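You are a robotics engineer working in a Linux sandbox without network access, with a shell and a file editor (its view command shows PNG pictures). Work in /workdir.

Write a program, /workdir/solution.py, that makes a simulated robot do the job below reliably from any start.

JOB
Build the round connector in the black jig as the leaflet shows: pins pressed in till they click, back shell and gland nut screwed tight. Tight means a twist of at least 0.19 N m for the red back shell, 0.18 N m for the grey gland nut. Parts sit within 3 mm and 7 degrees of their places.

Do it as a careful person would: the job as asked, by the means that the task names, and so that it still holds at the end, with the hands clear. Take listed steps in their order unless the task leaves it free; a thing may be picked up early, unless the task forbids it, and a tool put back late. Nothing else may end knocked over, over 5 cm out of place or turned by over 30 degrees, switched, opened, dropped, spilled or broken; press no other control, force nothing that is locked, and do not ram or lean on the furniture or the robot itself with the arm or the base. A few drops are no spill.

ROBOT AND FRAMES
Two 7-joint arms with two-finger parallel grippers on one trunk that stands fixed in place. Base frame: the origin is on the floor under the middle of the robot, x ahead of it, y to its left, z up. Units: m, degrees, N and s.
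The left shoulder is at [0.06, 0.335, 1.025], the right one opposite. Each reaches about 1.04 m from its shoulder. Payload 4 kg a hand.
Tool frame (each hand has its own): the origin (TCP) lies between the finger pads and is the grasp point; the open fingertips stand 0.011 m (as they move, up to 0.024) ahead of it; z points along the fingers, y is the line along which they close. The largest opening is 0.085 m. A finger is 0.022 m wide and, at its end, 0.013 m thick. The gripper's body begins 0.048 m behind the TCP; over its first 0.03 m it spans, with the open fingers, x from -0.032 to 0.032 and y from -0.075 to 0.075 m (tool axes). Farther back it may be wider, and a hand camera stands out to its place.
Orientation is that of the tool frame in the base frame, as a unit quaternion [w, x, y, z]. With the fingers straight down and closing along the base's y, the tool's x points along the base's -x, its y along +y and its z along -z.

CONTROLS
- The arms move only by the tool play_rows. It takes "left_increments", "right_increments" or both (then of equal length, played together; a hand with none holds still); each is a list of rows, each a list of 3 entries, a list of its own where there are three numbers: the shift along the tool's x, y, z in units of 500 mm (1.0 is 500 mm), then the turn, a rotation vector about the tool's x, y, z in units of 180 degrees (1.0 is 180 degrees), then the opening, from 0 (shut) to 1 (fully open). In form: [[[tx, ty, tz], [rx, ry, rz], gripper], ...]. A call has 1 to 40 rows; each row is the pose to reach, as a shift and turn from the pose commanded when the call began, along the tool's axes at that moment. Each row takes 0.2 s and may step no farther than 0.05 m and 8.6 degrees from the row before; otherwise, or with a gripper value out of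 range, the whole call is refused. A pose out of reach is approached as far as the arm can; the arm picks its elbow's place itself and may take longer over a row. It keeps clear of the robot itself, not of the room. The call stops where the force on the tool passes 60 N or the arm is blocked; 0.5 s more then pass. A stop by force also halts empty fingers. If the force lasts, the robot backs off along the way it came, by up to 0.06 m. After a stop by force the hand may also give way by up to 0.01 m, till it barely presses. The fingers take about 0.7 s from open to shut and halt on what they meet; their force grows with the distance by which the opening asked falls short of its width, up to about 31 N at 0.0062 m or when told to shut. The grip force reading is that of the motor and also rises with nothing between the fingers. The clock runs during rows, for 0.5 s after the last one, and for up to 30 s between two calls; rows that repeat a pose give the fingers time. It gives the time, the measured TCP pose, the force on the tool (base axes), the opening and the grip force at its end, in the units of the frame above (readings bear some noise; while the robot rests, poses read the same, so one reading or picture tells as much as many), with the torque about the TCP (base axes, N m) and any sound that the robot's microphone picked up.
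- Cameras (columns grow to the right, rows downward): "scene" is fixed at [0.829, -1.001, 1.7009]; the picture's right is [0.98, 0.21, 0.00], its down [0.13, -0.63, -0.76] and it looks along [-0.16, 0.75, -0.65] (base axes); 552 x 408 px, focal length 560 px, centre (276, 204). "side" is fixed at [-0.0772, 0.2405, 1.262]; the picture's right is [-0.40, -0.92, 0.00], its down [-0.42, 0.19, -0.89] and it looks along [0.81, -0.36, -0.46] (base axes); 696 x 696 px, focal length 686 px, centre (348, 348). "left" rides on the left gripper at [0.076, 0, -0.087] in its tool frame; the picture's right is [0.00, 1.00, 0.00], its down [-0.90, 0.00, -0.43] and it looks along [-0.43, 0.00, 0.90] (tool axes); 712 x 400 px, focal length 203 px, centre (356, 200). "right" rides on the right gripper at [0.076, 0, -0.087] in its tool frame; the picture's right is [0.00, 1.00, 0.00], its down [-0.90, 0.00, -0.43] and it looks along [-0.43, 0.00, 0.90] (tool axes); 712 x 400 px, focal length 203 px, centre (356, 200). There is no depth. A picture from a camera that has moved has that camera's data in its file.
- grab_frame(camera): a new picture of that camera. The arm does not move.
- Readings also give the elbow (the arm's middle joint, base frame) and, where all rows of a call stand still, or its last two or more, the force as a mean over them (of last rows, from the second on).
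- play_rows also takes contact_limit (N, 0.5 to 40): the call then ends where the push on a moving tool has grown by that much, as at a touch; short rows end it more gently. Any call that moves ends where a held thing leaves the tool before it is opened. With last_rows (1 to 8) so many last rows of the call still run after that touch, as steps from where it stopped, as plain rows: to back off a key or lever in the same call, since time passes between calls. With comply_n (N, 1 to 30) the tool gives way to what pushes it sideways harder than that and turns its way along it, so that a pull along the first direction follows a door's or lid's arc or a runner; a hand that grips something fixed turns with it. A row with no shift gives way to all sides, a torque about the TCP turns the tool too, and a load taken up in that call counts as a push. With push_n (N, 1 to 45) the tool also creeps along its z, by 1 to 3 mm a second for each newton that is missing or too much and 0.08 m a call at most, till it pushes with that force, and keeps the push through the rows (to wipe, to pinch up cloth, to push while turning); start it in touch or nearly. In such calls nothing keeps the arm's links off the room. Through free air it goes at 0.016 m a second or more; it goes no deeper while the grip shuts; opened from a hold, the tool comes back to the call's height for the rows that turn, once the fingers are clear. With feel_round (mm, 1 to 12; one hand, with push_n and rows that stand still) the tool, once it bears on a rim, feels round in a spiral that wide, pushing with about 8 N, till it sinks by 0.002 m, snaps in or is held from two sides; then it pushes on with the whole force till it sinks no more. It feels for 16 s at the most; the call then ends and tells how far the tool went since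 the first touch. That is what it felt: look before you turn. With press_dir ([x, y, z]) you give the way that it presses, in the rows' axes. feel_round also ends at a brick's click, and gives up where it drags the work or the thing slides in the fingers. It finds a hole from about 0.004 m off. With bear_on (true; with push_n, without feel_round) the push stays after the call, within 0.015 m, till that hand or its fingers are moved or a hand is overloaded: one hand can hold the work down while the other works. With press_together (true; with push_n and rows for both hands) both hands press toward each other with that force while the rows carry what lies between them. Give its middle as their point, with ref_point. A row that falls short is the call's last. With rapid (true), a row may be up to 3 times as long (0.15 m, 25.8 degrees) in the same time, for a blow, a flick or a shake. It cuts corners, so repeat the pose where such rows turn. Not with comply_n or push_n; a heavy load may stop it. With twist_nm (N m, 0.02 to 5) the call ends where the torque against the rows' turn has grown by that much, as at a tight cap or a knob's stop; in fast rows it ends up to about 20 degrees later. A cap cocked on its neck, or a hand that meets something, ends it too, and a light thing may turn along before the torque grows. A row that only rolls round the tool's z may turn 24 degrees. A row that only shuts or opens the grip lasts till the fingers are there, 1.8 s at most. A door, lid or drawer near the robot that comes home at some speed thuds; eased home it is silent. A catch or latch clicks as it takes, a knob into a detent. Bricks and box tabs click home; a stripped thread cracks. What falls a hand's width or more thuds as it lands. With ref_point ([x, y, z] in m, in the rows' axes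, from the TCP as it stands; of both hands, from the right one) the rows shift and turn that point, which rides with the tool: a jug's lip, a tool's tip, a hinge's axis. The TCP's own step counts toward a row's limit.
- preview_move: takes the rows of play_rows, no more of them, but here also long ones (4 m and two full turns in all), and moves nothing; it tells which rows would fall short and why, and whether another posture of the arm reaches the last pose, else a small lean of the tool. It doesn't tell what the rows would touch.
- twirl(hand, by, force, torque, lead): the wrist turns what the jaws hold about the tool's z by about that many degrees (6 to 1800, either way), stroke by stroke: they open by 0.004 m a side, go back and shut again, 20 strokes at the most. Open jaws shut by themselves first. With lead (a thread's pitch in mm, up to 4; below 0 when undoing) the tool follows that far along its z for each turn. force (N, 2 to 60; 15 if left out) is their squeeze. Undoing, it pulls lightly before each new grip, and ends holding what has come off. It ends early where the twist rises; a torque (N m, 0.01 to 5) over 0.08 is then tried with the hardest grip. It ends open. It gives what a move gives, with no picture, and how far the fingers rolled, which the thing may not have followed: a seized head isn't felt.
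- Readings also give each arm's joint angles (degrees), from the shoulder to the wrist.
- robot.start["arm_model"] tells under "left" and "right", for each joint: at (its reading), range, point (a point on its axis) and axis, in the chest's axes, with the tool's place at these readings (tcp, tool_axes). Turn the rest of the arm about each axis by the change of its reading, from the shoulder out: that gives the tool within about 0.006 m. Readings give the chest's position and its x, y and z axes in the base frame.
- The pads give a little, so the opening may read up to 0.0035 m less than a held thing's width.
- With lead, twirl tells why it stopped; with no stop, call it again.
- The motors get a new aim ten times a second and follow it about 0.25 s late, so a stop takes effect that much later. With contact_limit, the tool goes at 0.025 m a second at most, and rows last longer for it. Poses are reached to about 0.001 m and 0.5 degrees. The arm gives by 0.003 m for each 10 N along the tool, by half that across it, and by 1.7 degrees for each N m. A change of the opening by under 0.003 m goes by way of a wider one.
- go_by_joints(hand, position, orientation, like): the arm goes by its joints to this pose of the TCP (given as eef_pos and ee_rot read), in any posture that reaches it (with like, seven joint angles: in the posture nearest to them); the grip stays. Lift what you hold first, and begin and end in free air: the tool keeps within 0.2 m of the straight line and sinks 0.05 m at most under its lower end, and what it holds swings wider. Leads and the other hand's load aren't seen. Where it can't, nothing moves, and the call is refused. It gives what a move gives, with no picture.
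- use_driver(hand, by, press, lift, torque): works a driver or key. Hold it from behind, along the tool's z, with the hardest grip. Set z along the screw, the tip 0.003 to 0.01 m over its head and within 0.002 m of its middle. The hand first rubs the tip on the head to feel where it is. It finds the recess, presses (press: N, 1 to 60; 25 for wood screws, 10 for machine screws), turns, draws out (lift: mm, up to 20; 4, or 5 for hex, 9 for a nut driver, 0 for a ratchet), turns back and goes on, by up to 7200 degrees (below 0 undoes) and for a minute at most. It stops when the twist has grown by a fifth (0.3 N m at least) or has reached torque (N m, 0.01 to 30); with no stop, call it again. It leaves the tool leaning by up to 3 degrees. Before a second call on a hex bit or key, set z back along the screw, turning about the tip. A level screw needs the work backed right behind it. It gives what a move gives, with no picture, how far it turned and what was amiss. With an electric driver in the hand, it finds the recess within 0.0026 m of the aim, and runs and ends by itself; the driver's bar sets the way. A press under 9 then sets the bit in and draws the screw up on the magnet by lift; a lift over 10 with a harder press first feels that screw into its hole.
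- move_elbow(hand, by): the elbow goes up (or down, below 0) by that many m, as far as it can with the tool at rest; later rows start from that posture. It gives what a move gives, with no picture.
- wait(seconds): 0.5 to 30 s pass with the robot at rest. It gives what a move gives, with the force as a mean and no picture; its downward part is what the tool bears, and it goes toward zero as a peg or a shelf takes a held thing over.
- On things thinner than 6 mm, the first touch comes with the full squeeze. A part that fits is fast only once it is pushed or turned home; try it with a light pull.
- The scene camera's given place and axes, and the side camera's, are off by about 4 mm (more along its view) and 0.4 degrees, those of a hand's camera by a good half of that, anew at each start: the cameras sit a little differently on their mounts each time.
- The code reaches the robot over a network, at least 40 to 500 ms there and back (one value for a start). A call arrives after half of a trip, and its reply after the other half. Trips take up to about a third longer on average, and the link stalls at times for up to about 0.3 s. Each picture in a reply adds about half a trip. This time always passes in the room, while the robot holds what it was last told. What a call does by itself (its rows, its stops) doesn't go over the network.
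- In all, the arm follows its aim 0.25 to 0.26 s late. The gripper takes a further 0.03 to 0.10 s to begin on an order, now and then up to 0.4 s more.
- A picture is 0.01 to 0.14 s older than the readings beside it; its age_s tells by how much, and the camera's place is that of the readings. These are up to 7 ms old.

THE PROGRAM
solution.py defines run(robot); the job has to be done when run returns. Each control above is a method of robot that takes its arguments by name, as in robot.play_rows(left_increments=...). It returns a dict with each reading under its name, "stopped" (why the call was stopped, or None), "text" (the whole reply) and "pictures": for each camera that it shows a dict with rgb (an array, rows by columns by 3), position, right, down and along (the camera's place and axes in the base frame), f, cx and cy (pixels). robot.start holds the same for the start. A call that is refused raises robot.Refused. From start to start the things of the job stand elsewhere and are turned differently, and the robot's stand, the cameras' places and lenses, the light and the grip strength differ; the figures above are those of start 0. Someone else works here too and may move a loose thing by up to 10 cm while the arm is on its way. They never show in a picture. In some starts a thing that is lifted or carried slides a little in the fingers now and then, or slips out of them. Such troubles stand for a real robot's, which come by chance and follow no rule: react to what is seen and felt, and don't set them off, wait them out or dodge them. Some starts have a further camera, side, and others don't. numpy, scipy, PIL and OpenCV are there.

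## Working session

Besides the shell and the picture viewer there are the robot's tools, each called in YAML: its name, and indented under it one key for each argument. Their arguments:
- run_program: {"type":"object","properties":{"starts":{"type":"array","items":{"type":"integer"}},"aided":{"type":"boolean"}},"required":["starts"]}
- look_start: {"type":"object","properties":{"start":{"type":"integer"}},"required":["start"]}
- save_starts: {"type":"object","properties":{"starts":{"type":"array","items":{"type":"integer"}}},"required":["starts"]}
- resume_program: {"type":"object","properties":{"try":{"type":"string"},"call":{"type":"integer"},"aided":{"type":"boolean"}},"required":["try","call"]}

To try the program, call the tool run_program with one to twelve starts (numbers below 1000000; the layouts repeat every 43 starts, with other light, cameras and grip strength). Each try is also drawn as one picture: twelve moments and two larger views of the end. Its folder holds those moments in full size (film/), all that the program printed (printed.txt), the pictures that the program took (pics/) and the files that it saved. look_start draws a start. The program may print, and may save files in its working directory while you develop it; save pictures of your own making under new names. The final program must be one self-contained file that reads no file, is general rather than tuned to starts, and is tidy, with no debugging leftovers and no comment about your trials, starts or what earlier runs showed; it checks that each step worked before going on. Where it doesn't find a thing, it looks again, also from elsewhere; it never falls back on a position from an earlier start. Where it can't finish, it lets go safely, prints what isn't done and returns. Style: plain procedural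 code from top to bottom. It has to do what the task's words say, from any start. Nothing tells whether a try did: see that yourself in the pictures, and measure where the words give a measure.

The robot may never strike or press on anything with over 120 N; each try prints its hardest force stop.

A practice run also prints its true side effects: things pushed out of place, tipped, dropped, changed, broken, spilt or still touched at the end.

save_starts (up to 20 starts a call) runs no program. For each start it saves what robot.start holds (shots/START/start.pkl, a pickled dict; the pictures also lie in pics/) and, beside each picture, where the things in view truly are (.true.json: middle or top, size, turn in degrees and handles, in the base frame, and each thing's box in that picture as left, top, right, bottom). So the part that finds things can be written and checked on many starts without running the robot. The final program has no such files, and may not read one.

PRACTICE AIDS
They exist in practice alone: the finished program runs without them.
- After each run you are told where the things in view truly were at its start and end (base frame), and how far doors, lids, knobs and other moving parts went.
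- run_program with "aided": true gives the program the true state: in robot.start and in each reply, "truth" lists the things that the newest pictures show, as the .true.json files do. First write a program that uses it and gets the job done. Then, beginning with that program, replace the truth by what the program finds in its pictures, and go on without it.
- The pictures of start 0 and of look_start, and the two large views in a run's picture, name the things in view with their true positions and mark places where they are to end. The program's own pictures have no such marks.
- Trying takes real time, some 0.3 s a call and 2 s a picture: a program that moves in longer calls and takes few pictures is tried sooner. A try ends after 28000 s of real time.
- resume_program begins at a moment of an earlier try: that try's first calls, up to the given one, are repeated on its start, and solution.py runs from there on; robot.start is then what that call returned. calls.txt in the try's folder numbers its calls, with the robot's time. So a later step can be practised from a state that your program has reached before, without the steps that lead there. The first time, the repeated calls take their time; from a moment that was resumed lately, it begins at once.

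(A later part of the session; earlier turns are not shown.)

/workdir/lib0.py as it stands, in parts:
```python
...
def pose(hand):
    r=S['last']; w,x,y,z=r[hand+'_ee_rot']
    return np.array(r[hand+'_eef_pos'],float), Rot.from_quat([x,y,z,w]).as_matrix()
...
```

```bash
cd /workdir; head -c 4200 runs/006_start4/printed.txt; tail -3 runs/006_start4/calls.txt
```

```text
[ 0.693 -0.104  0.82 ] [0.6926, -0.104, 0.8208] [8.2, 66.0, -36.9, 45.3, 34.4, 76.1, 145.8]
[ 7.49047899e-02  4.76050479e-05 -8.72025239e-02] None None [ 0.617  -0.1043  0.9074]
[ 7.49055899e-02  4.72050559e-05 -8.71025279e-02] None None [ 0.617  -0.1043  0.9073]
[ 0.655      -0.16981793  0.82      ] [0.656, -0.1693, 0.8195] [3.9, 56.6, -25.6, 63.0, 23.4, 65.3, 90.9]
[ 0.07538507  0.00061893 -0.08755403] None None [ 0.6192 -0.1033  0.9069]
[ 0.07538507  0.00061893 -0.08755403] None None [ 0.6192 -0.1033  0.9069]
[ 0.579      -0.16981793  0.82      ] [0.5788, -0.1698, 0.8195] [10.4, 45.7, -11.5, 83.0, 10.2, 52.6, 35.1]
[ 0.07637154  0.00041922 -0.08735761] None None [ 0.6177 -0.104   0.9068]
[ 0.55118207 -0.142       0.86      ] [0.5518, -0.1432, 0.8589] [18.2, 39.8, -4.1, 85.4, 3.3, 54.8, 7.1]
[ 7.61815636e-02  9.40618280e-05 -8.74530761e-02] None None [ 0.6174 -0.1048  0.9465]
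[ 0.617 -0.104  0.8  ] [0.6167, -0.1048, 0.8015] [20.2, 52.8, -3.4, 69.8, 3.2, 57.3, 5.9]
[ 0.07639524  0.00023103 -0.08710519] None None [ 0.6827 -0.067   0.8889]
[ 0.617 -0.104  0.8  ] [0.6167, -0.1041, 0.8018] [10.1, 55.7, -25.2, 68.8, 23.8, 60.4, 83.1]
[ 0.07553729  0.00047201 -0.08696962] None None [ 0.5792 -0.0387  0.8889]
[ 0.617 -0.104  0.8  ] [0.6174, -0.1032, 0.8004] [4.7, 59.0, -38.2, 68.8, 36.3, 63.6, 135.1]
[ 0.0748788   0.00017349 -0.08725036] None None [ 0.542  -0.1029  0.8872]
[ 0.637 -0.104  0.82 ] [0.6369, -0.1042, 0.8196] [14.2, 77.7, -34.2, 17.3, 25.2, 106.5, 155.4]
[ 7.52033630e-02 -4.44831848e-05 -8.72407715e-02] None None [ 0.5966 -0.1042  0.9275]
[ 0.707 -0.104  0.83 ] [0.7083, -0.1043, 0.8303] [9.1, 53.9, -27.6, 71.8, 43.2, 46.0, 129.6]
[ 0.0748995   0.00037734 -0.08681948] None None [ 0.6083 -0.1036  0.8864]
[ 0.667 -0.104  0.95 ] [0.667, -0.1032, 0.9496] [10.2, 56.6, -35.7, 39.7, 29.1, 89.7, 148.1]
[ 0.07502328  0.00017497 -0.08705181] None None [ 0.5925 -0.103   1.0371]
taken
orange insert [ 0.44580274 -0.14984539  0.8       ] [0.448, -0.1509, 0.801]
orange insert [ 0.51262311 -0.11999513  0.8       ] [0.5125, -0.1202, 0.8008]
orange insert [ 0.459 -0.075  0.8  ] [0.4582, -0.0739, 0.8008]
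orange insert [ 0.43601867 -0.05571637  0.8       ] [0.4362, -0.0558, 0.8005]
white pin spacer [ 0.50380274 -0.24184539  0.8       ] [0.5034, -0.2426, 0.801]
white pin spacer [ 0.57062311 -0.21199513  0.8       ] [0.5705, -0.2117, 0.8005]
white pin spacer [ 0.517 -0.167  0.8  ] [0.517, -0.1673, 0.8]
white pin spacer [ 0.49401867 -0.14771637  0.8       ] [0.4949, -0.1485, 0.8008]
black rubber seal [ 0.68180274 -0.28284539  0.8       ] [0.6811, -0.2824, 0.7993]
black rubber seal [ 0.74862311 -0.25299513  0.8       ] [0.7492, -0.2533, 0.8006]
black rubber seal [ 0.695 -0.208  0.8  ] [0.695, -0.2082, 0.7992]
black rubber seal [ 0.67201867 -0.18871637  0.8       ] [0.6723, -0.1873, 0.8003]
yellow clamp ring [ 0.59880274 -0.28684539  0.8       ] [0.5989, -0.2861, 0.8001]
yellow clamp ring [ 0.66562311 -0.25699513  0.8       ] [0.6663, -0.2576, 0.8001]
yellow clamp ring [ 0.612 -0.212  0.8  ] [0.6119, -0.2112, 0.8]
yellow clamp ring [ 0.58901867 -0.19271637  0.8       ] [0.5889, -0.1926, 0.7996]
flanged shell [ 0.662      -0.12681793  0.803     ] [0.662, -0.1267, 0.8035]
flanged shell [ 0.63418207 -0.099       0.803     ] [0.6348, -0.0994, 0.804]
flanged shell [ 0.70707107 -0.06807107  0.803     ] [0.7072, -0.0685, 0.8026]
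flanged shell [ 0.67171573 -0.03271573  0.803     ] [0.6711, -0.0323, 0.8021]
grey gland nut [ 0.748      -0.20881793  0.845     ] [0.7481, -0.2089, 0.8456]
grey gland nut [ 0.72018207 -0.181       0.845     ] [0.7196, -0.1803, 0.8447]
grey gland nut [ 0.786 -0.183  0.845] [0.7727, -0.1834, 0.8438]
grey gland nut [ 0.756 -0.143  0.845] [0.7674, -0.1794, 0.8434]
red back shell [ 0.736      -0.38781793  0.841     ] [0.7353, -0.3875, 0.8393]
red back shell [ 0.70818207 -0.36        0.841     ] [0.7074, -0.3587, 0.84]
red back shell [ 0.774 -0.362  0.841] [0.7735, -0.3621, 0.8414]
red back shell [ 0.744 -0.322  0.841] [0.7622, -0.3526, 0.8405]
green earth pin [ 0.48680274 -0.01884539  0.835     ] [0.4862, -0.0187, 0.8346]
green earth pin [0.55362311 0.01100487 0.835     ] [0.5538, 0.0108, 0.8343]
green earth pin [0.5   0.056 0.83220 316.8 s wait
221 317.2 s grab_frame
222 317.8 s grab_frame
```

```bash
cd /workdir; python3 - <<'E'
import cv2,numpy as np
def crop(n,r0=0,c0=256,s=200,z=3):
    im=cv2.imread(f'runs/006_start4/{n}.png')[r0:r0+s,c0:c0+s]; return cv2.resize(im,(600,600),interpolation=cv2.INTER_CUBIC)
ims=[crop('leaf0',90),crop('leaf1',90),crop('flanged_shell_0',10),crop('flanged_shell_3',100),crop('red_shell_3',110),crop('grey_nut_3',110,286,140),crop('orange_insert_3',130,286,140),crop('white_spacer_3',130,286,140),crop('jig7',90)]
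cv2.imwrite('tmp/a.png',np.vstack([np.hstack(ims[i:i+3]) for i in (0,3,6)]))
E
python3 - <<'E'
import pickle,glob,numpy as np
from scipy.spatial.transform import Rotation as Rot
np.set_printoptions(precision=4,suppress=True,linewidth=200)
A=[];B=[];RR=[]
for f in sorted(glob.glob('/workdir/runs/006_start4/*.pkl')):
    if 'side' in f: continue
    d=pickle.load(open(f,'rb')); r=d['r'];P=d['pic']
    w,x,y,z=r['right_ee_rot']; R=Rot.from_quat([x,y,z,w]).as_matrix(); p=np.array(r['right_eef_pos'])
    C=np.array([P['right'],P['down'],P['along']]).T
    A.append(np.hstack([C,np.eye(3)]));B.append(P['position']-p); RR.append((R,C))
x,*_=np.linalg.lstsq(np.vstack(A),np.concatenate(B),rcond=None); print(x, (np.vstack(A)@x-np.concatenate(B)).std())
from scipy.optimize import least_squares
def res(v): return np.concatenate([Rot.from_matrix((Rot.from_rotvec(v[:3]).as_matrix()@R@Rot.from_rotvec(v[3:]).as_matrix()).T@C).as_rotvec() for R,C in RR])
s=least_squares(res,np.r_[0,0,0,Rot.from_matrix(RR[0][0].T@RR[0][1]).as_rotvec()]); print(np.degrees(s.x[:3]),np.degrees(s.fun.std())); M=Rot.from_rotvec(s.x[3:]).as_matrix(); print(M, M@x[:3])
E
```

```text
[ 0.     -0.0309 -0.1111  0.0007  0.0003  0.0002] 0.00015796572858109667
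[ 0.0711 -0.0492  0.0129] 0.04282472047565468
[[ 0.     -0.9027 -0.4303]
 [ 1.      0.     -0.    ]
 [ 0.     -0.4303  0.9027]] [ 0.0757  0.     -0.087 ]
```

View /workdir/tmp/a.png

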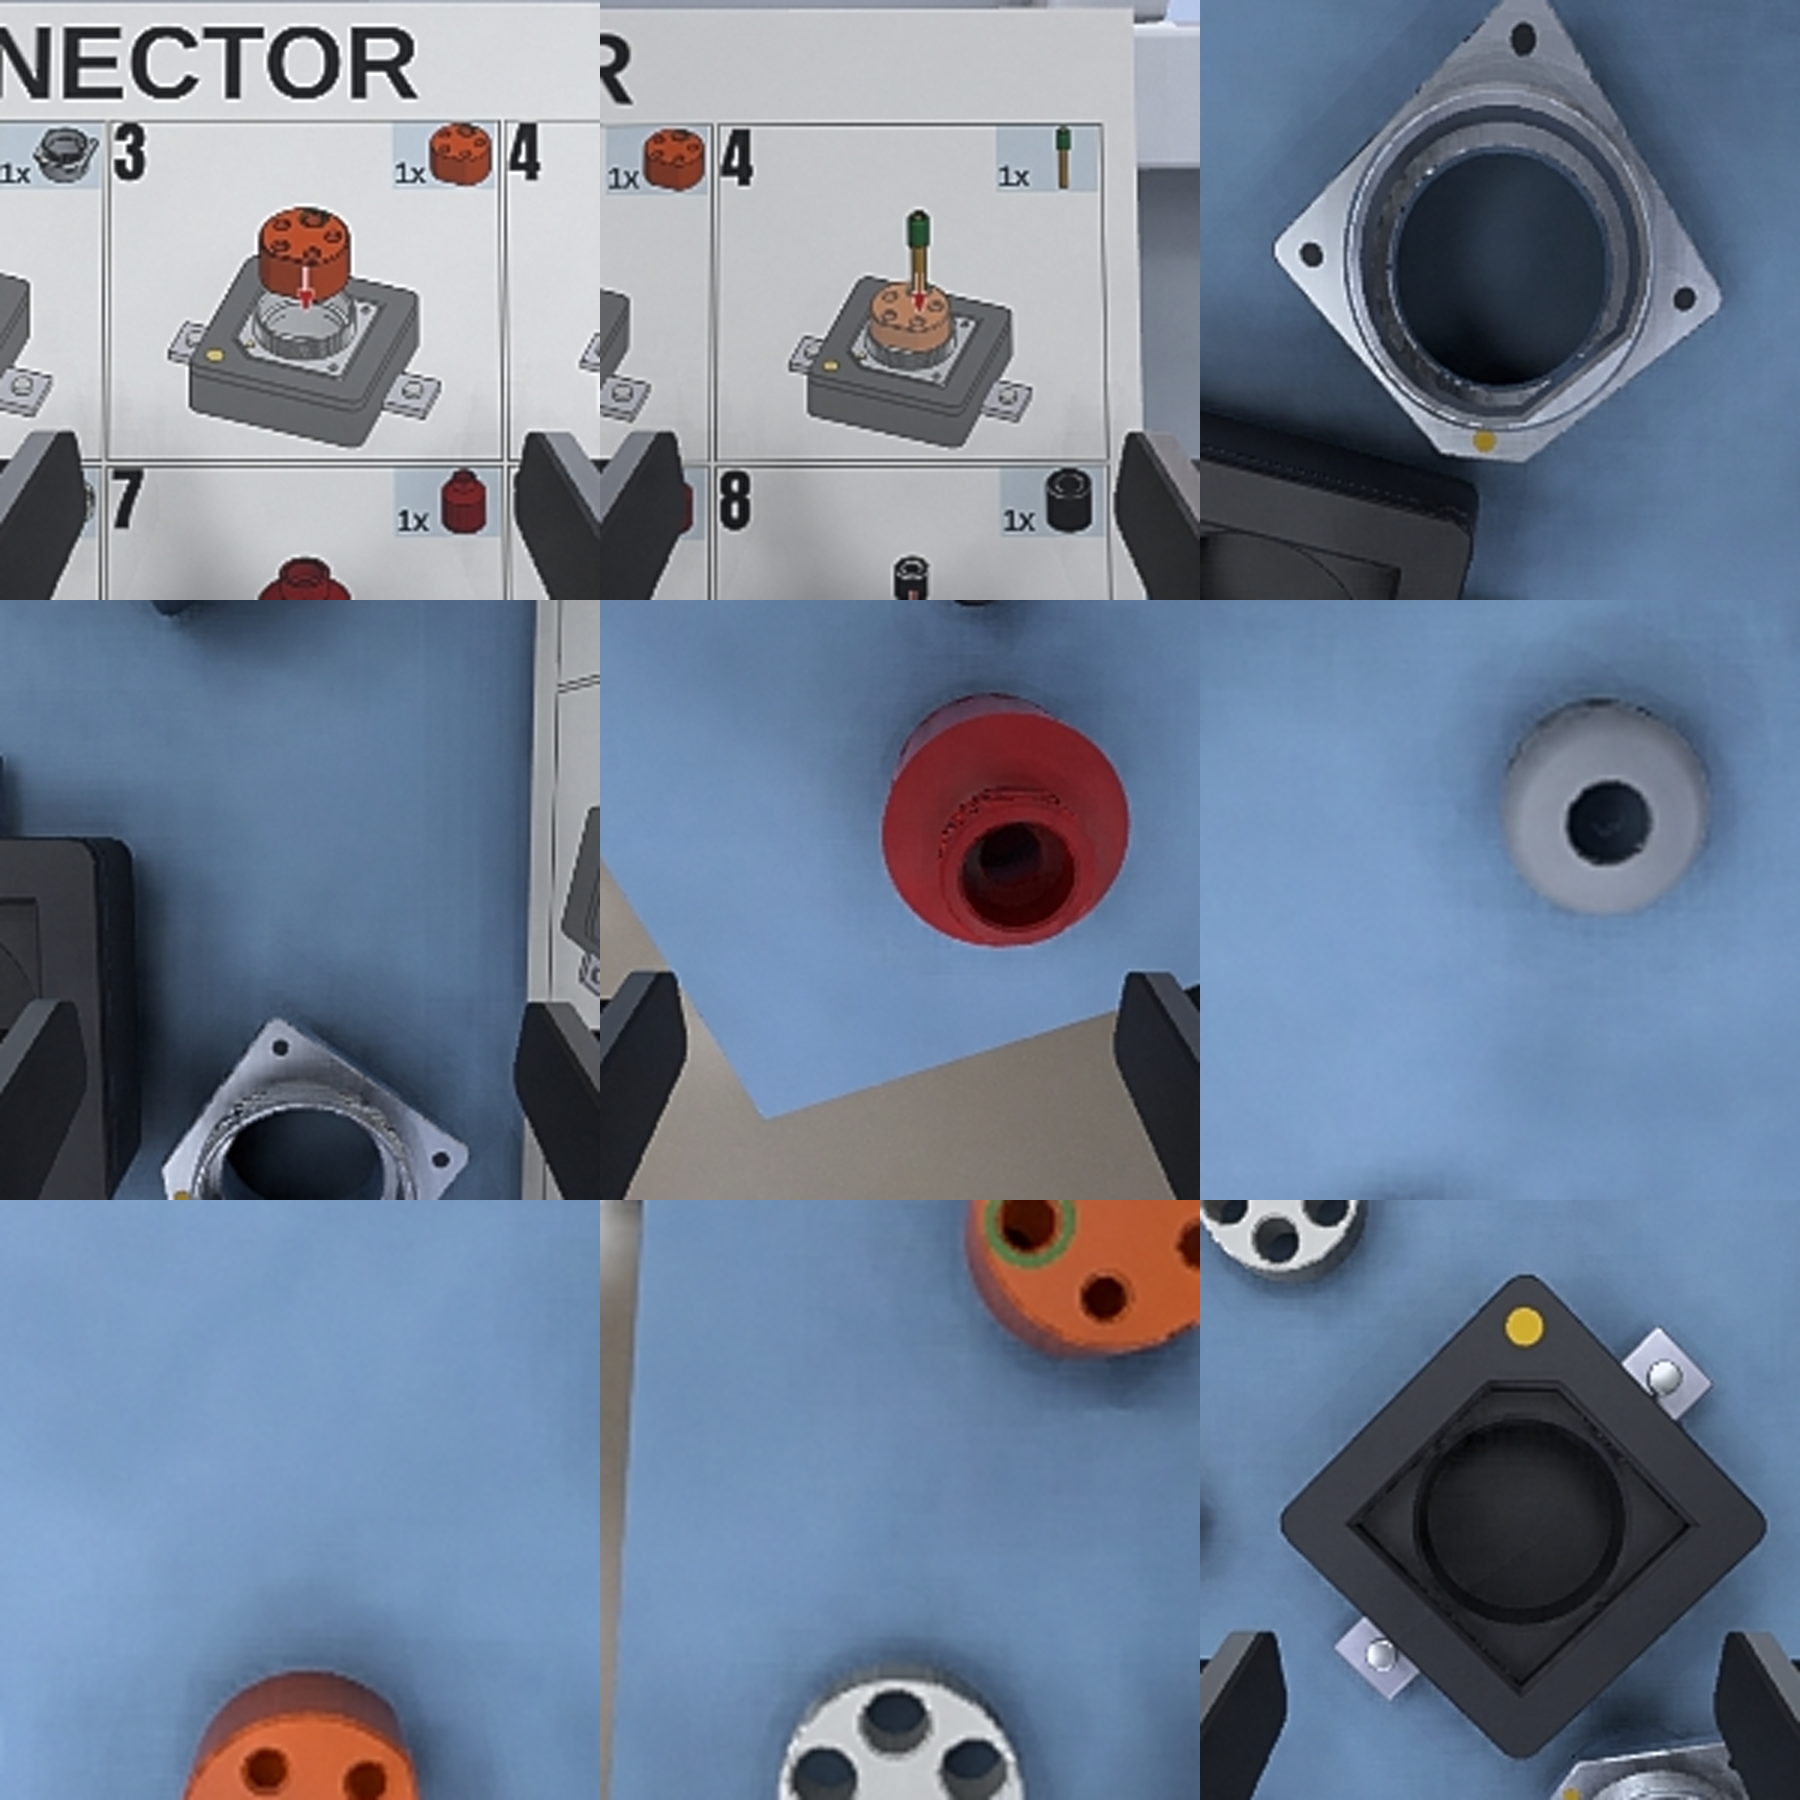

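```bash
cd /workdir; cat > cal0.py <<'E'
import pickle,glob,numpy as np,cv2
from scipy.spatial.transform import Rotation as Rot
from scipy.optimize import least_squares
np.set_printoptions(precision=4,suppress=True,linewidth=200)
def load(n,run='006_start4'): return pickle.load(open(f'runs/{run}/{n}.pkl','rb'))['pic']
def cam(P,m):
    C=np.array([P['right'],P['down'],P['along']]).T
    return P['position']+C@m[:3], C@Rot.from_rotvec(m[3:6]).as_matrix()
def proj(P,m,X,f=None):
    o,C=cam(P,m); q=(np.atleast_2d(X)-o)@C
    return q[:,:2]/q[:,2:]*(f or P['f'])+[P['cx']-.5,P['cy']-.5]
def rect(P,m,c,z,half,res=0.0001,yaw=0):
    g=np.arange(-half,half,res); a,b=np.meshgrid(g,-g); cs,sn=np.cos(np.radians(yaw)),np.sin(np.radians(yaw))
    X=np.stack([c[0]+a*cs-b*sn,c[1]+a*sn+b*cs,a*0+z],-1).reshape(-1,3)
    uv=proj(P,m,X).reshape(len(g),len(g),2).astype(np.float32)
    return cv2.remap(P['rgb'],uv[...,0],uv[...,1],cv2.INTER_CUBIC)[:,:,::-1].copy()
if __name__=='__main__':
    obs=[]
    for k in range(10):
        P=load(f'jig{k}'); im=P['rgb'].astype(float)
        y=(im[...,0]+im[...,1])/2-im[...,2]
        n,lab,st,ce=cv2.connectedComponentsWithStats((y>50).astype(np.uint8))
        g=proj(P,np.zeros(6),[0.566,-0.1,0.768])[0]
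        i=1+np.argmin(np.linalg.norm(ce[1:]-g,axis=1)+1000*(st[1:,4]<10))
        M=cv2.dilate((lab==i).astype(np.uint8),np.ones((5,5)))*np.clip((im[...,0]-80)/70,0,1)
        yy,xx=np.mgrid[:400,:712]; c=np.array([(M*xx).sum(),(M*yy).sum()])/M.sum()
        print(k,g,c,st[i]); 
        if np.linalg.norm(c-g)<20 and st[i,1]>0: obs.append((P,c))
    def res(v): return np.concatenate([proj(P,v[3:],v[:3])[0]-c for P,c in obs]+[v[3:6]/0.003*0.1,v[6:]/0.005*0.1])
    s=least_squares(res,np.r_[0.566,-0.1,0.768,np.zeros(6)],x_scale=0.001,loss='soft_l1',f_scale=0.3); print(s.x,s.fun)
    np.save('tmp/m0.npy',s.x[3:])
E
python3 cal0.py
```

```text
0 [362.7388 -11.8621] [192.4031  92.1008] [172  68  47  50 841]
1 [275.6095  43.804 ] [261.768   30.9615] [253  21  18  21 299]
2 [285.9765 140.2611] [274.6146 144.4748] [268 138  14  14 164]
3 [321.2916 156.0073] [315.9973 163.1923] [311 158  11  11  94]
4 [317.9515 269.6458] [311.7743 278.8085] [306 275  12   9  87]
5 [288.4689 183.6291] [276.9887 179.1991] [270 172  15  15 176]
6 [359.9768 147.1285] [363.1612 136.3579] [355 128  17  18 243]
7 [361.5925 140.952 ] [363.673  131.7456] [358 126  13  13 130]
8 [ 368.7767 -239.3846] [136.6927  24.9844] [  95    0   73   45 1004]
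9 [358.1822  77.8212] [360.2897  70.9581] [356  66   9  11  69]
[ 0.5594 -0.0985  0.7705  0.0005 -0.0004  0.0021  0.0032 -0.0044 -0.0007] [ 0.0974  0.0559 -0.0313  0.1078 -0.0209 -0.227  -0.078   0.2231  0.0839 -0.0992 -0.2263 -0.0133  0.3999 -0.0042 -0.1653 -0.1185  0.0172 -0.0144  0.0694  0.0635 -0.0881 -0.0146]
```

```bash
cd /workdir; cat > t.py <<'E'
from cal0 import *
m=np.load('tmp/m0.npy')
def grid(im,half,res):
    n=im.shape[0]
    for k in range(-10,11):
        p=int(round(n/2+k*0.01/res))
        if 0<=p<n:
            im[p,::6]=(0,255,255) if k==0 else (255,255,255); im[::6,p]=(0,255,255) if k==0 else (255,255,255)
    return im
def g(im,ga): return (255*(im/255.)**ga).astype(np.uint8)
r=0.0002
a=grid(g(rect(load('jig2'),m,[0.6155,-0.1015],0.7705,0.08,r,yaw=-48),0.6),0.08,r)
r=0.0001
b=grid(rect(load('flanged_shell_0'),m,[0.7,-0.061],0.768,0.04,r,yaw=9),0.04,r)
r=0.0000625
c=grid(rect(load('orange_insert_0'),m,[0.459,-0.075],0.766,0.025,r,yaw=151),0.03,r)
d=grid(rect(load('white_spacer_0'),m,[0.517,-0.167],0.752,0.025,r,yaw=125),0.03,r)
cv2.imwrite('tmp/a.png',np.vstack([np.hstack([a[:800,:800],b[:800,:800]]),np.hstack([c[:800,:800],d[:800,:800]])]))
E
python3 t.py
```

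```text
(no output)
```

View /workdir/tmp/a.png

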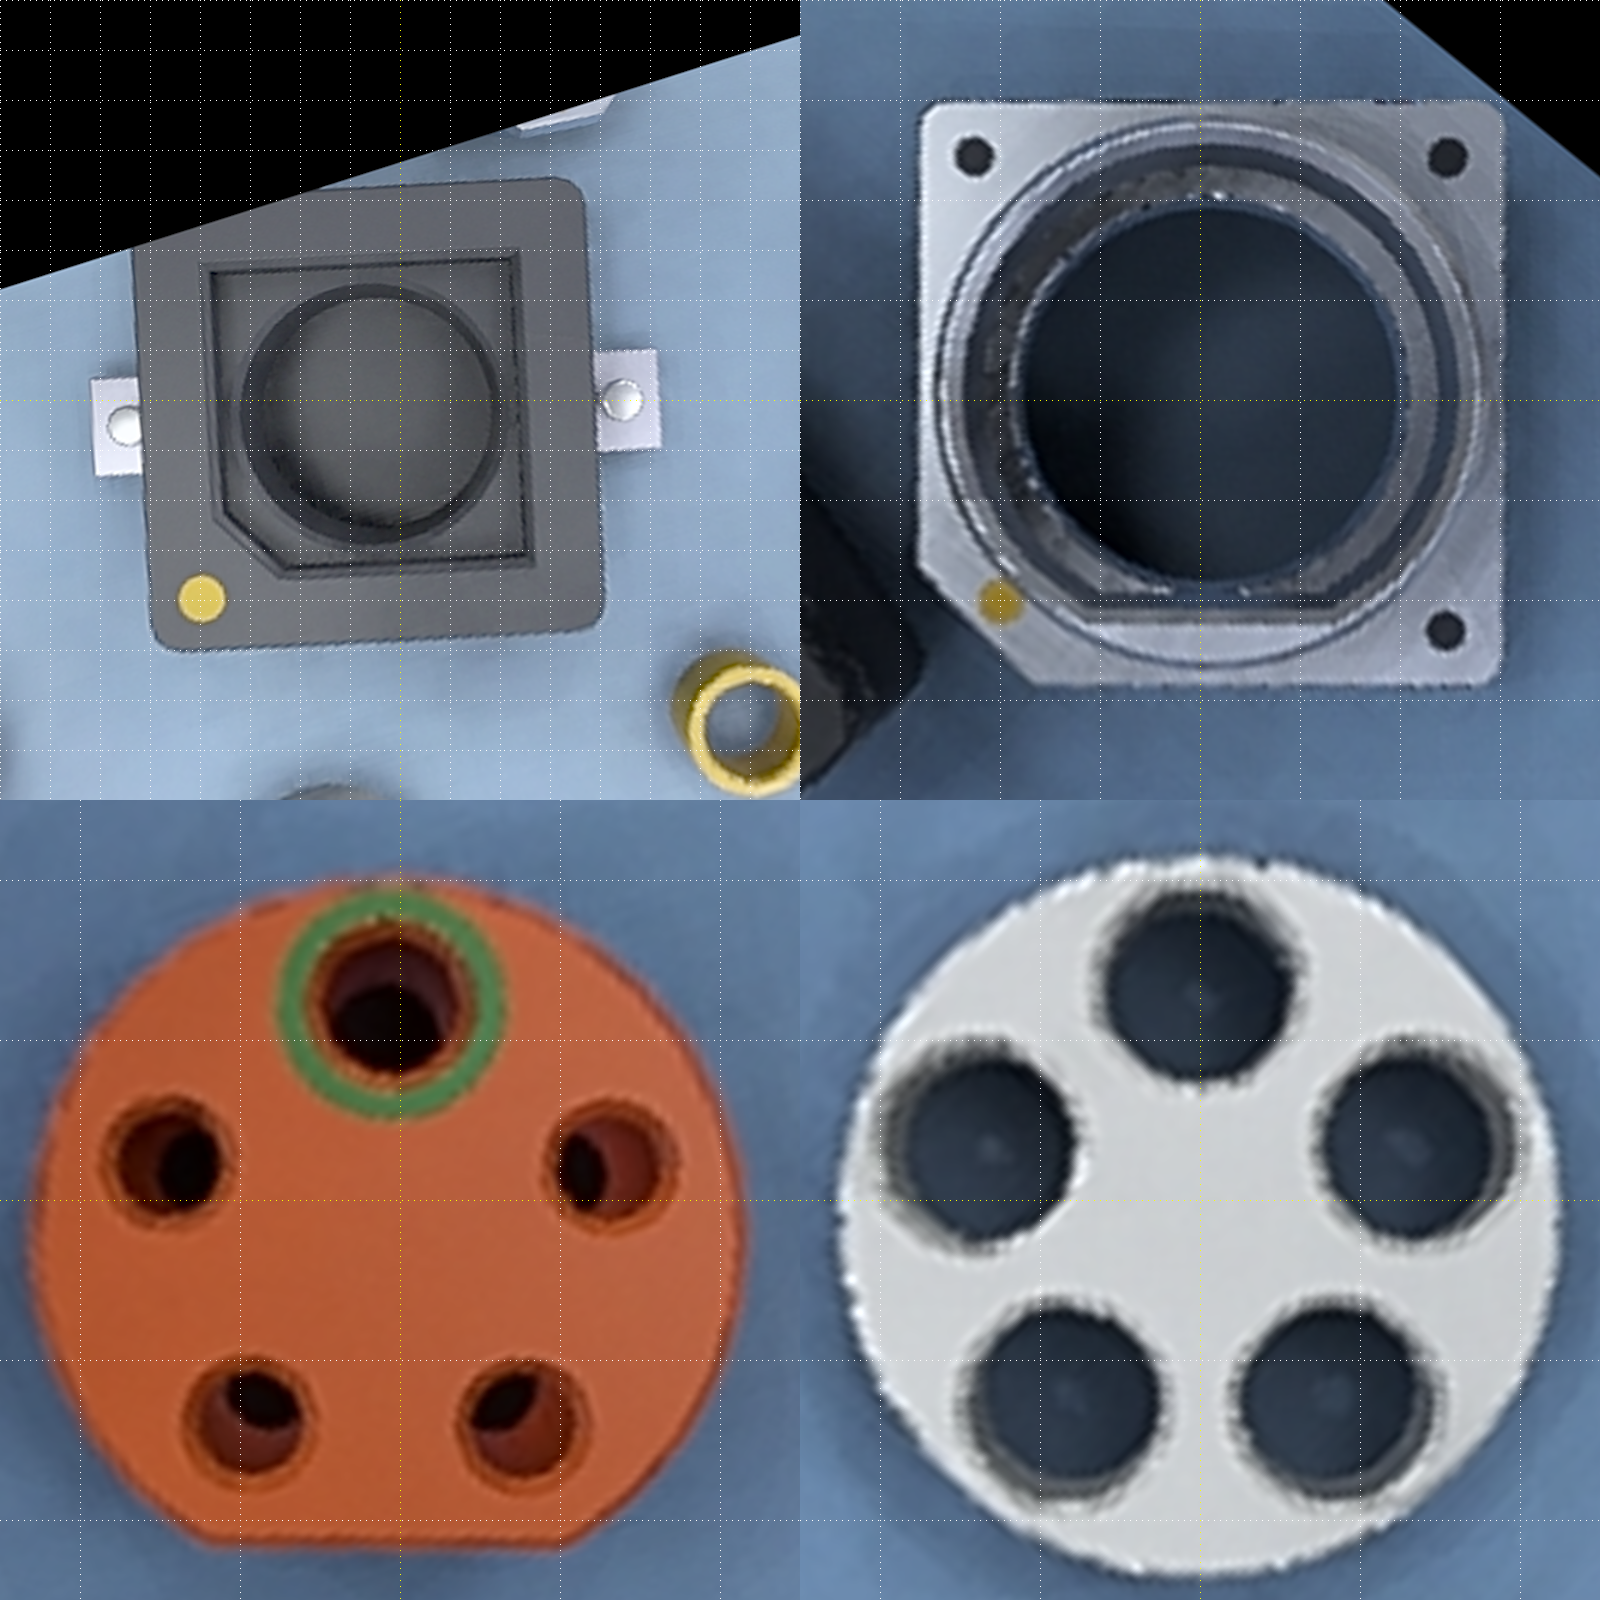

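```bash
cd /workdir; cat > meas.py <<'E'
from cal0 import *
from scipy.ndimage import map_coordinates, gaussian_filter1d
LUM=(.3,.5,.2); RED=(1,0,0); WARM=(.7,0,-.7); GRN=(-.7,.7,0)
def arc(r,z,w,c=(0,0),a0=0,a1=360,signed=1,n=None):
    n=n or 32
    a=np.radians(a0+(np.arange(n)+.5)/n*(a1-a0)); cs,sn=np.cos(a),np.sin(a)
    return np.column_stack([c[0]+r*cs,c[1]+r*sn,z+0*a,-sn,cs,0*a,np.tile(w,(n,1)),signed+0*a])
def line(p,q,z,w,signed=1,n=14):
    p,q=np.array(p,float),np.array(q,float); t=(np.arange(n)+.5)/n; d=(q-p)/np.linalg.norm(q-p)
    return np.column_stack([p+np.outer(t,q-p),z+0*t,np.tile([d[0],d[1],0],(n,1)),np.tile(w,(n,1)),signed+0*t])
neg=lambda w:tuple(-x for x in w)
# weight points to the inside (left of tangent) colour
def world(E,pose):
    R=Rot.from_euler('z',pose[3],degrees=True).as_matrix()
    return (E[:,:3]@R.T+pose[:3])/1000, E[:,3:6]@R.T
def edges(P,m,X,T,E,reach):
    uv=proj(P,m,X); t=proj(P,m,X+T*1e-4)-uv; t/=np.linalg.norm(t,axis=1)[:,None]
    n=np.column_stack([t[:,1],-t[:,0]])
    s=np.arange(-reach-2,reach+2.01,0.25)
    im=P['rgb'].astype(np.float32)
    prof=0
    for o in(-.8,0,.8):
        q=(uv+t*o)[:,None]+n[:,None]*s[None,:,None]
        prof=prof+cv2.remap(im,q[...,0].astype(np.float32),q[...,1].astype(np.float32),cv2.INTER_LINEAR)/3
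    d=gaussian_filter1d(prof,2.4,axis=1,order=1)*4
    g=np.where(E[:,9:10]>0,np.einsum('nsc,nc->ns',d,E[:,6:9]),np.linalg.norm(d,axis=2))
    pk=(g[:,1:-1]>g[:,2:])&(g[:,1:-1]>=g[:,:-2])&(np.abs(s[1:-1])<=reach)
    sc=np.where(pk,g[:,1:-1]*np.exp(-.5*(s[1:-1]/reach)**2),0)
    k=sc.argmax(1)+1; i=np.arange(len(k)); a,b,c=g[i,k-1],g[i,k],g[i,k+1]
    off=s[k]+0.25*0.5*(a-c)/np.minimum(a-2*b+c,-1e-6)
    ok=(sc.max(1)>2)&(uv[:,0]>3)&(uv[:,0]<708)&(uv[:,1]>3)&(uv[:,1]<396)
    ok&=~((uv[:,1]>228)&(np.abs(uv[:,0]-356)>66))
    return uv+n*np.where(ok,off,0)[:,None],n,ok*np.minimum(1,b/8)
def fit(model,dims,pose,pics,m,free_m=False,free_z=False,reaches=(5,3,2,1.5,1.5),name='fit'):
    keys=list(dims); v=np.r_[pose,m*1000,[dims[k] for k in keys]]; v0=v.copy()
    sig=np.r_[50,50,5 if free_z else 1e-4,50,np.full(3,3 if free_m else 1e-4),np.full(3,5 if free_m else 1e-4),np.full(len(keys),2.)]
    for reach in reaches:
        E=model(dict(zip(keys,v[10:]))); X,T=world(E,v[:4])
        obs=[edges(P,v[4:10]/1000,X,T,E,reach) for P in pics]
        def res(x):
            X,_=world(model(dict(zip(keys,x[10:]))),x[:4])
            return np.concatenate([((proj(P,x[4:10]/1000,X)-q)*n).sum(1)*w for P,(q,n,w) in zip(pics,obs)]+[(x-v0)/sig*0.3])
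        s=least_squares(res,v,loss='cauchy',f_scale=max(.3,reach/6),x_scale=np.minimum(sig,1),max_nfev=15); v=s.x
    w=np.concatenate([o[2] for o in obs]); r=s.fun[:len(w)][w>0]
    print(name,'pose',v[:4],'m',v[4:10],'med',np.median(np.abs(r)),'ok',(w>0).mean()); print('  ',{k:round(float(x),2) for k,x in zip(keys,v[10:])})
    E=model(dict(zip(keys,v[10:]))); X,T=world(E,v[:4]); out=[]
    for P in pics:
        uv=proj(P,v[4:10]/1000,X); c=(uv.min(0)+uv.max(0))/2; h=(uv.max(0)-uv.min(0)).max()*0.6; z=200/h
        im=cv2.warpAffine(P['rgb'][:,:,::-1].copy(),np.array([[z,0,200-z*c[0]],[0,z,200-z*c[1]]]),(400,400),flags=cv2.INTER_CUBIC)
        for p in (uv-c)*z+200: cv2.circle(im,(int(p[0]*8),int(p[1]*8)),8,(0,255,0),-1,cv2.LINE_AA,3)
        out.append(im)
    return v,out
def square(h,z,w,gap,signed=1):
    C=[(h,-h),(h,h),(-h,h),(-h,-h)]
    return [line(np.array(C[i])+(np.array(C[(i+1)%4])-C[i])*gap/(2*h),np.array(C[(i+1)%4])-(np.array(C[(i+1)%4])-C[i])*gap/(2*h),z,w,signed) for i in range(4)]
HOLES=[np.array([np.cos(a),np.sin(a)]) for a in np.radians(90+72*np.arange(5))]
def jig(d): return np.vstack(square(d['h'],d['zt'],neg(LUM),7)+[arc(d['rd'],d['zd'],WARM,(-d['d'],-d['d'])),arc(d['rb'],d['zb'],neg(LUM))]+
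   [line((s*d['t'],-s*9),(s*d['t'],s*9),d['ztab'],RED,n=8) for s in(1,-1)])
def shell(d):
    h=d['h'];z=d['zf'];c=d['c']
    return np.vstack([line((h,-h+3),(h,h-3),z,LUM,0),line((h-3,h),(-h+3,h),z,LUM,0),line((-h,h-3),(-h,-c+1),z,LUM,0),line((-h+1,-c-1),(-c-1,-h+1),z,LUM,0,6),line((-c+1,-h),(h-3,-h),z,LUM,0)]+
      [arc(d['rh'],z,neg(LUM),(a*d['ph'],b*d['ph']),n=10) for a,b in((1,1),(1,-1),(-1,1))]+[arc(d['rd'],z,WARM,(-d['d'],-d['d']),n=10),arc(d['ri'],d['zt'],neg(LUM),a0=-55,a1=235),line((-9,-d['fl']),(9,-d['fl']),d['zt'],neg(LUM),n=8),arc(d['ro'],d['zt'],LUM,signed=0)])
def insert(d): return np.vstack([arc(d['r'],d['z'],RED,a0=-55,a1=235),line((-10,-d['fl']),(10,-d['fl']),d['z'],RED,n=8)]+[arc(d['rh'],d['zh'],neg(RED),h*d['p'],n=14) for h in HOLES[1:]]+[arc(d['rg'],d['z'],GRN,HOLES[0]*d['p'],n=14),arc(d['re'],d['zh'],neg(RED),HOLES[0]*d['p'],n=14)])
def spacer(d): return np.vstack([arc(d['r'],d['z'],LUM)]+[arc(d[f'r{i}'],d['z'],neg(LUM),h*d['p'],n=16) for i,h in enumerate(HOLES)])
def tube(w): return lambda d: np.vstack([arc(d['ro'],d['z'],w),arc(d['ri'],d['z'],neg(w) if w!=neg(LUM) else w)])
def back(d): return np.vstack([arc(d['r'],d['zs'],WARM),arc(d['ri'],d['z'],neg(RED)),arc(d['ro'],d['z'],RED)])
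def nut(d): return np.vstack([arc(d['r'],d['zs'],WARM),arc(d['ri'],d['z'],neg(LUM))])
if __name__=='__main__':
    m=np.load('tmp/m0.npy'); O=[]
    v,o=fit(jig,dict(h=45,zt=30,zd=30.4,rd=4.6,d=35,rb=26,zb=25,t=70,ztab=3),[610,-100,740,-44.5],[load(f'jig{k}') for k in (0,1,2,3,7,9,5)],m,True,reaches=(7,5,3,2,1.5,1.5),name='jig'); O+=o[:4]
    m=v[4:10]/1000; np.save('tmp/m1.npy',m)
    L=lambda n,ks=range(4):[load(f'{n}_{k}') for k in ks]
    O+=fit(shell,dict(h=30,zf=26,c=18,rh=2,ph=24,rd=2.2,d=21,ri=23,zt=38,fl=20,ro=25),[700.5,-60.5,740,9],L('flanged_shell'),m,name='shell')[1]
    O+=fit(insert,dict(r=22.5,z=26,fl=19.5,rh=3.7,zh=25.5,p=14.5,rg=7.2,re=4.7),[459,-75,740,151],L('orange_insert'),m,name='insert')[1][:2]
    O+=fit(spacer,dict(r=22.5,z=12,p=14.5,r0=6.3,r1=6.3,r2=6.3,r3=6.3,r4=6.3),[517,-167,740,125],L('white_spacer'),m,name='spacer')[1][1:3]
    O+=fit(tube(WARM),dict(ro=15,ri=11.5,z=12),[612,-212,740,0],L('yellow_ring'),m,name='ring')[1][1:3]
    O+=fit(back,dict(r=29,zs=50,ri=11.5,ro=15,z=76),[774,-322,740,0],L('red_shell'),m,name='back')[1][1:3]
    O+=fit(nut,dict(r=20,zs=18,ri=8,z=26),[786,-143,740,0],L('grey_nut'),m,name='nut')[1][1:3]
    O+=fit(tube(GRN),dict(ro=5.5,ri=2.5,z=70),[500,56,740,0],L('green_pin'),m,name='green')[1][1:3]
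    cv2.imwrite('tmp/a.png',np.vstack([np.hstack(O[i:i+5]) for i in range(0,20,5)]))
E
python3 meas.py
```

```text
jig pose [608.943  -98.546  740.     -44.8995] m [ 0.716  -0.2643  1.6936  3.7605 -4.7036 -3.1436] med 0.08984231090061075 ok 0.8991596638655462
   {'h': 46.08, 'zt': 29.87, 'zd': 31.03, 'rd': 4.5, 'd': 34.98, 'rb': 27.62, 'zb': 23.17, 't': 67.4, 'ztab': 5.25}
shell pose [701.0127 -60.1948 740.       8.949 ] m [ 0.716  -0.2643  1.6936  3.7605 -4.7036 -3.1436] med 0.2327200436701577 ok 0.9727011494252874
   {'h': 29.76, 'zf': 25.83, 'c': 17.94, 'rh': 1.99, 'ph': 24.2, 'rd': 1.96, 'd': 21.44, 'ri': 23.04, 'zt': 37.39, 'fl': 21.71, 'ro': 25.03}
insert pose [460.6399 -73.1814 740.     150.7355] m [ 0.716  -0.2643  1.6936  3.7605 -4.7036 -3.1436] med 0.22223011545601348 ok 0.969758064516129
   {'r': 22.67, 'z': 26.04, 'fl': 18.89, 'rh': 3.28, 'zh': 25.53, 'p': 14.55, 'rg': 7.15, 're': 4.15}
spacer pose [ 517.7899 -166.2714  740.      125.2592] m [ 0.716  -0.2643  1.6936  3.7605 -4.7036 -3.1436] med 0.2073599386868505 ok 0.9955357142857143
   {'r': 22.51, 'z': 11.9, 'p': 14.5, 'r0': 6.15, 'r1': 6.21, 'r2': 6.17, 'r3': 6.2, 'r4': 6.24}
ring pose [ 613.3303 -211.2826  740.        0.7781] m [ 0.716  -0.2643  1.6936  3.7605 -4.7036 -3.1436] med 0.10938124753215384 ok 1.0
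   {'ro': 14.84, 'ri': 11.23, 'z': 11.45}
back pose [ 775.3843 -322.2355  740.       -4.8751] m [ 0.716  -0.2643  1.6936  3.7605 -4.7036 -3.1436] med 0.23161927388900938 ok 0.9401041666666666
   {'r': 29.64, 'zs': 49.74, 'ri': 11.39, 'ro': 14.95, 'z': 75.27}
nut pose [ 786.6064 -142.9759  740.        1.0082] m [ 0.716  -0.2643  1.6936  3.7605 -4.7036 -3.1436] med 0.1263037051330963 ok 0.97265625
   {'r': 20.61, 'zs': 19.2, 'ri': 7.98, 'z': 27.11}
green pose [500.7834  56.181  740.      -0.0956] m [ 0.716  -0.2643  1.6936  3.7605 -4.7036 -3.1436] med 0.1723780974792505 ok 0.98046875
   {'ro': 5.43, 'ri': 2.7, 'z': 70.03}
```

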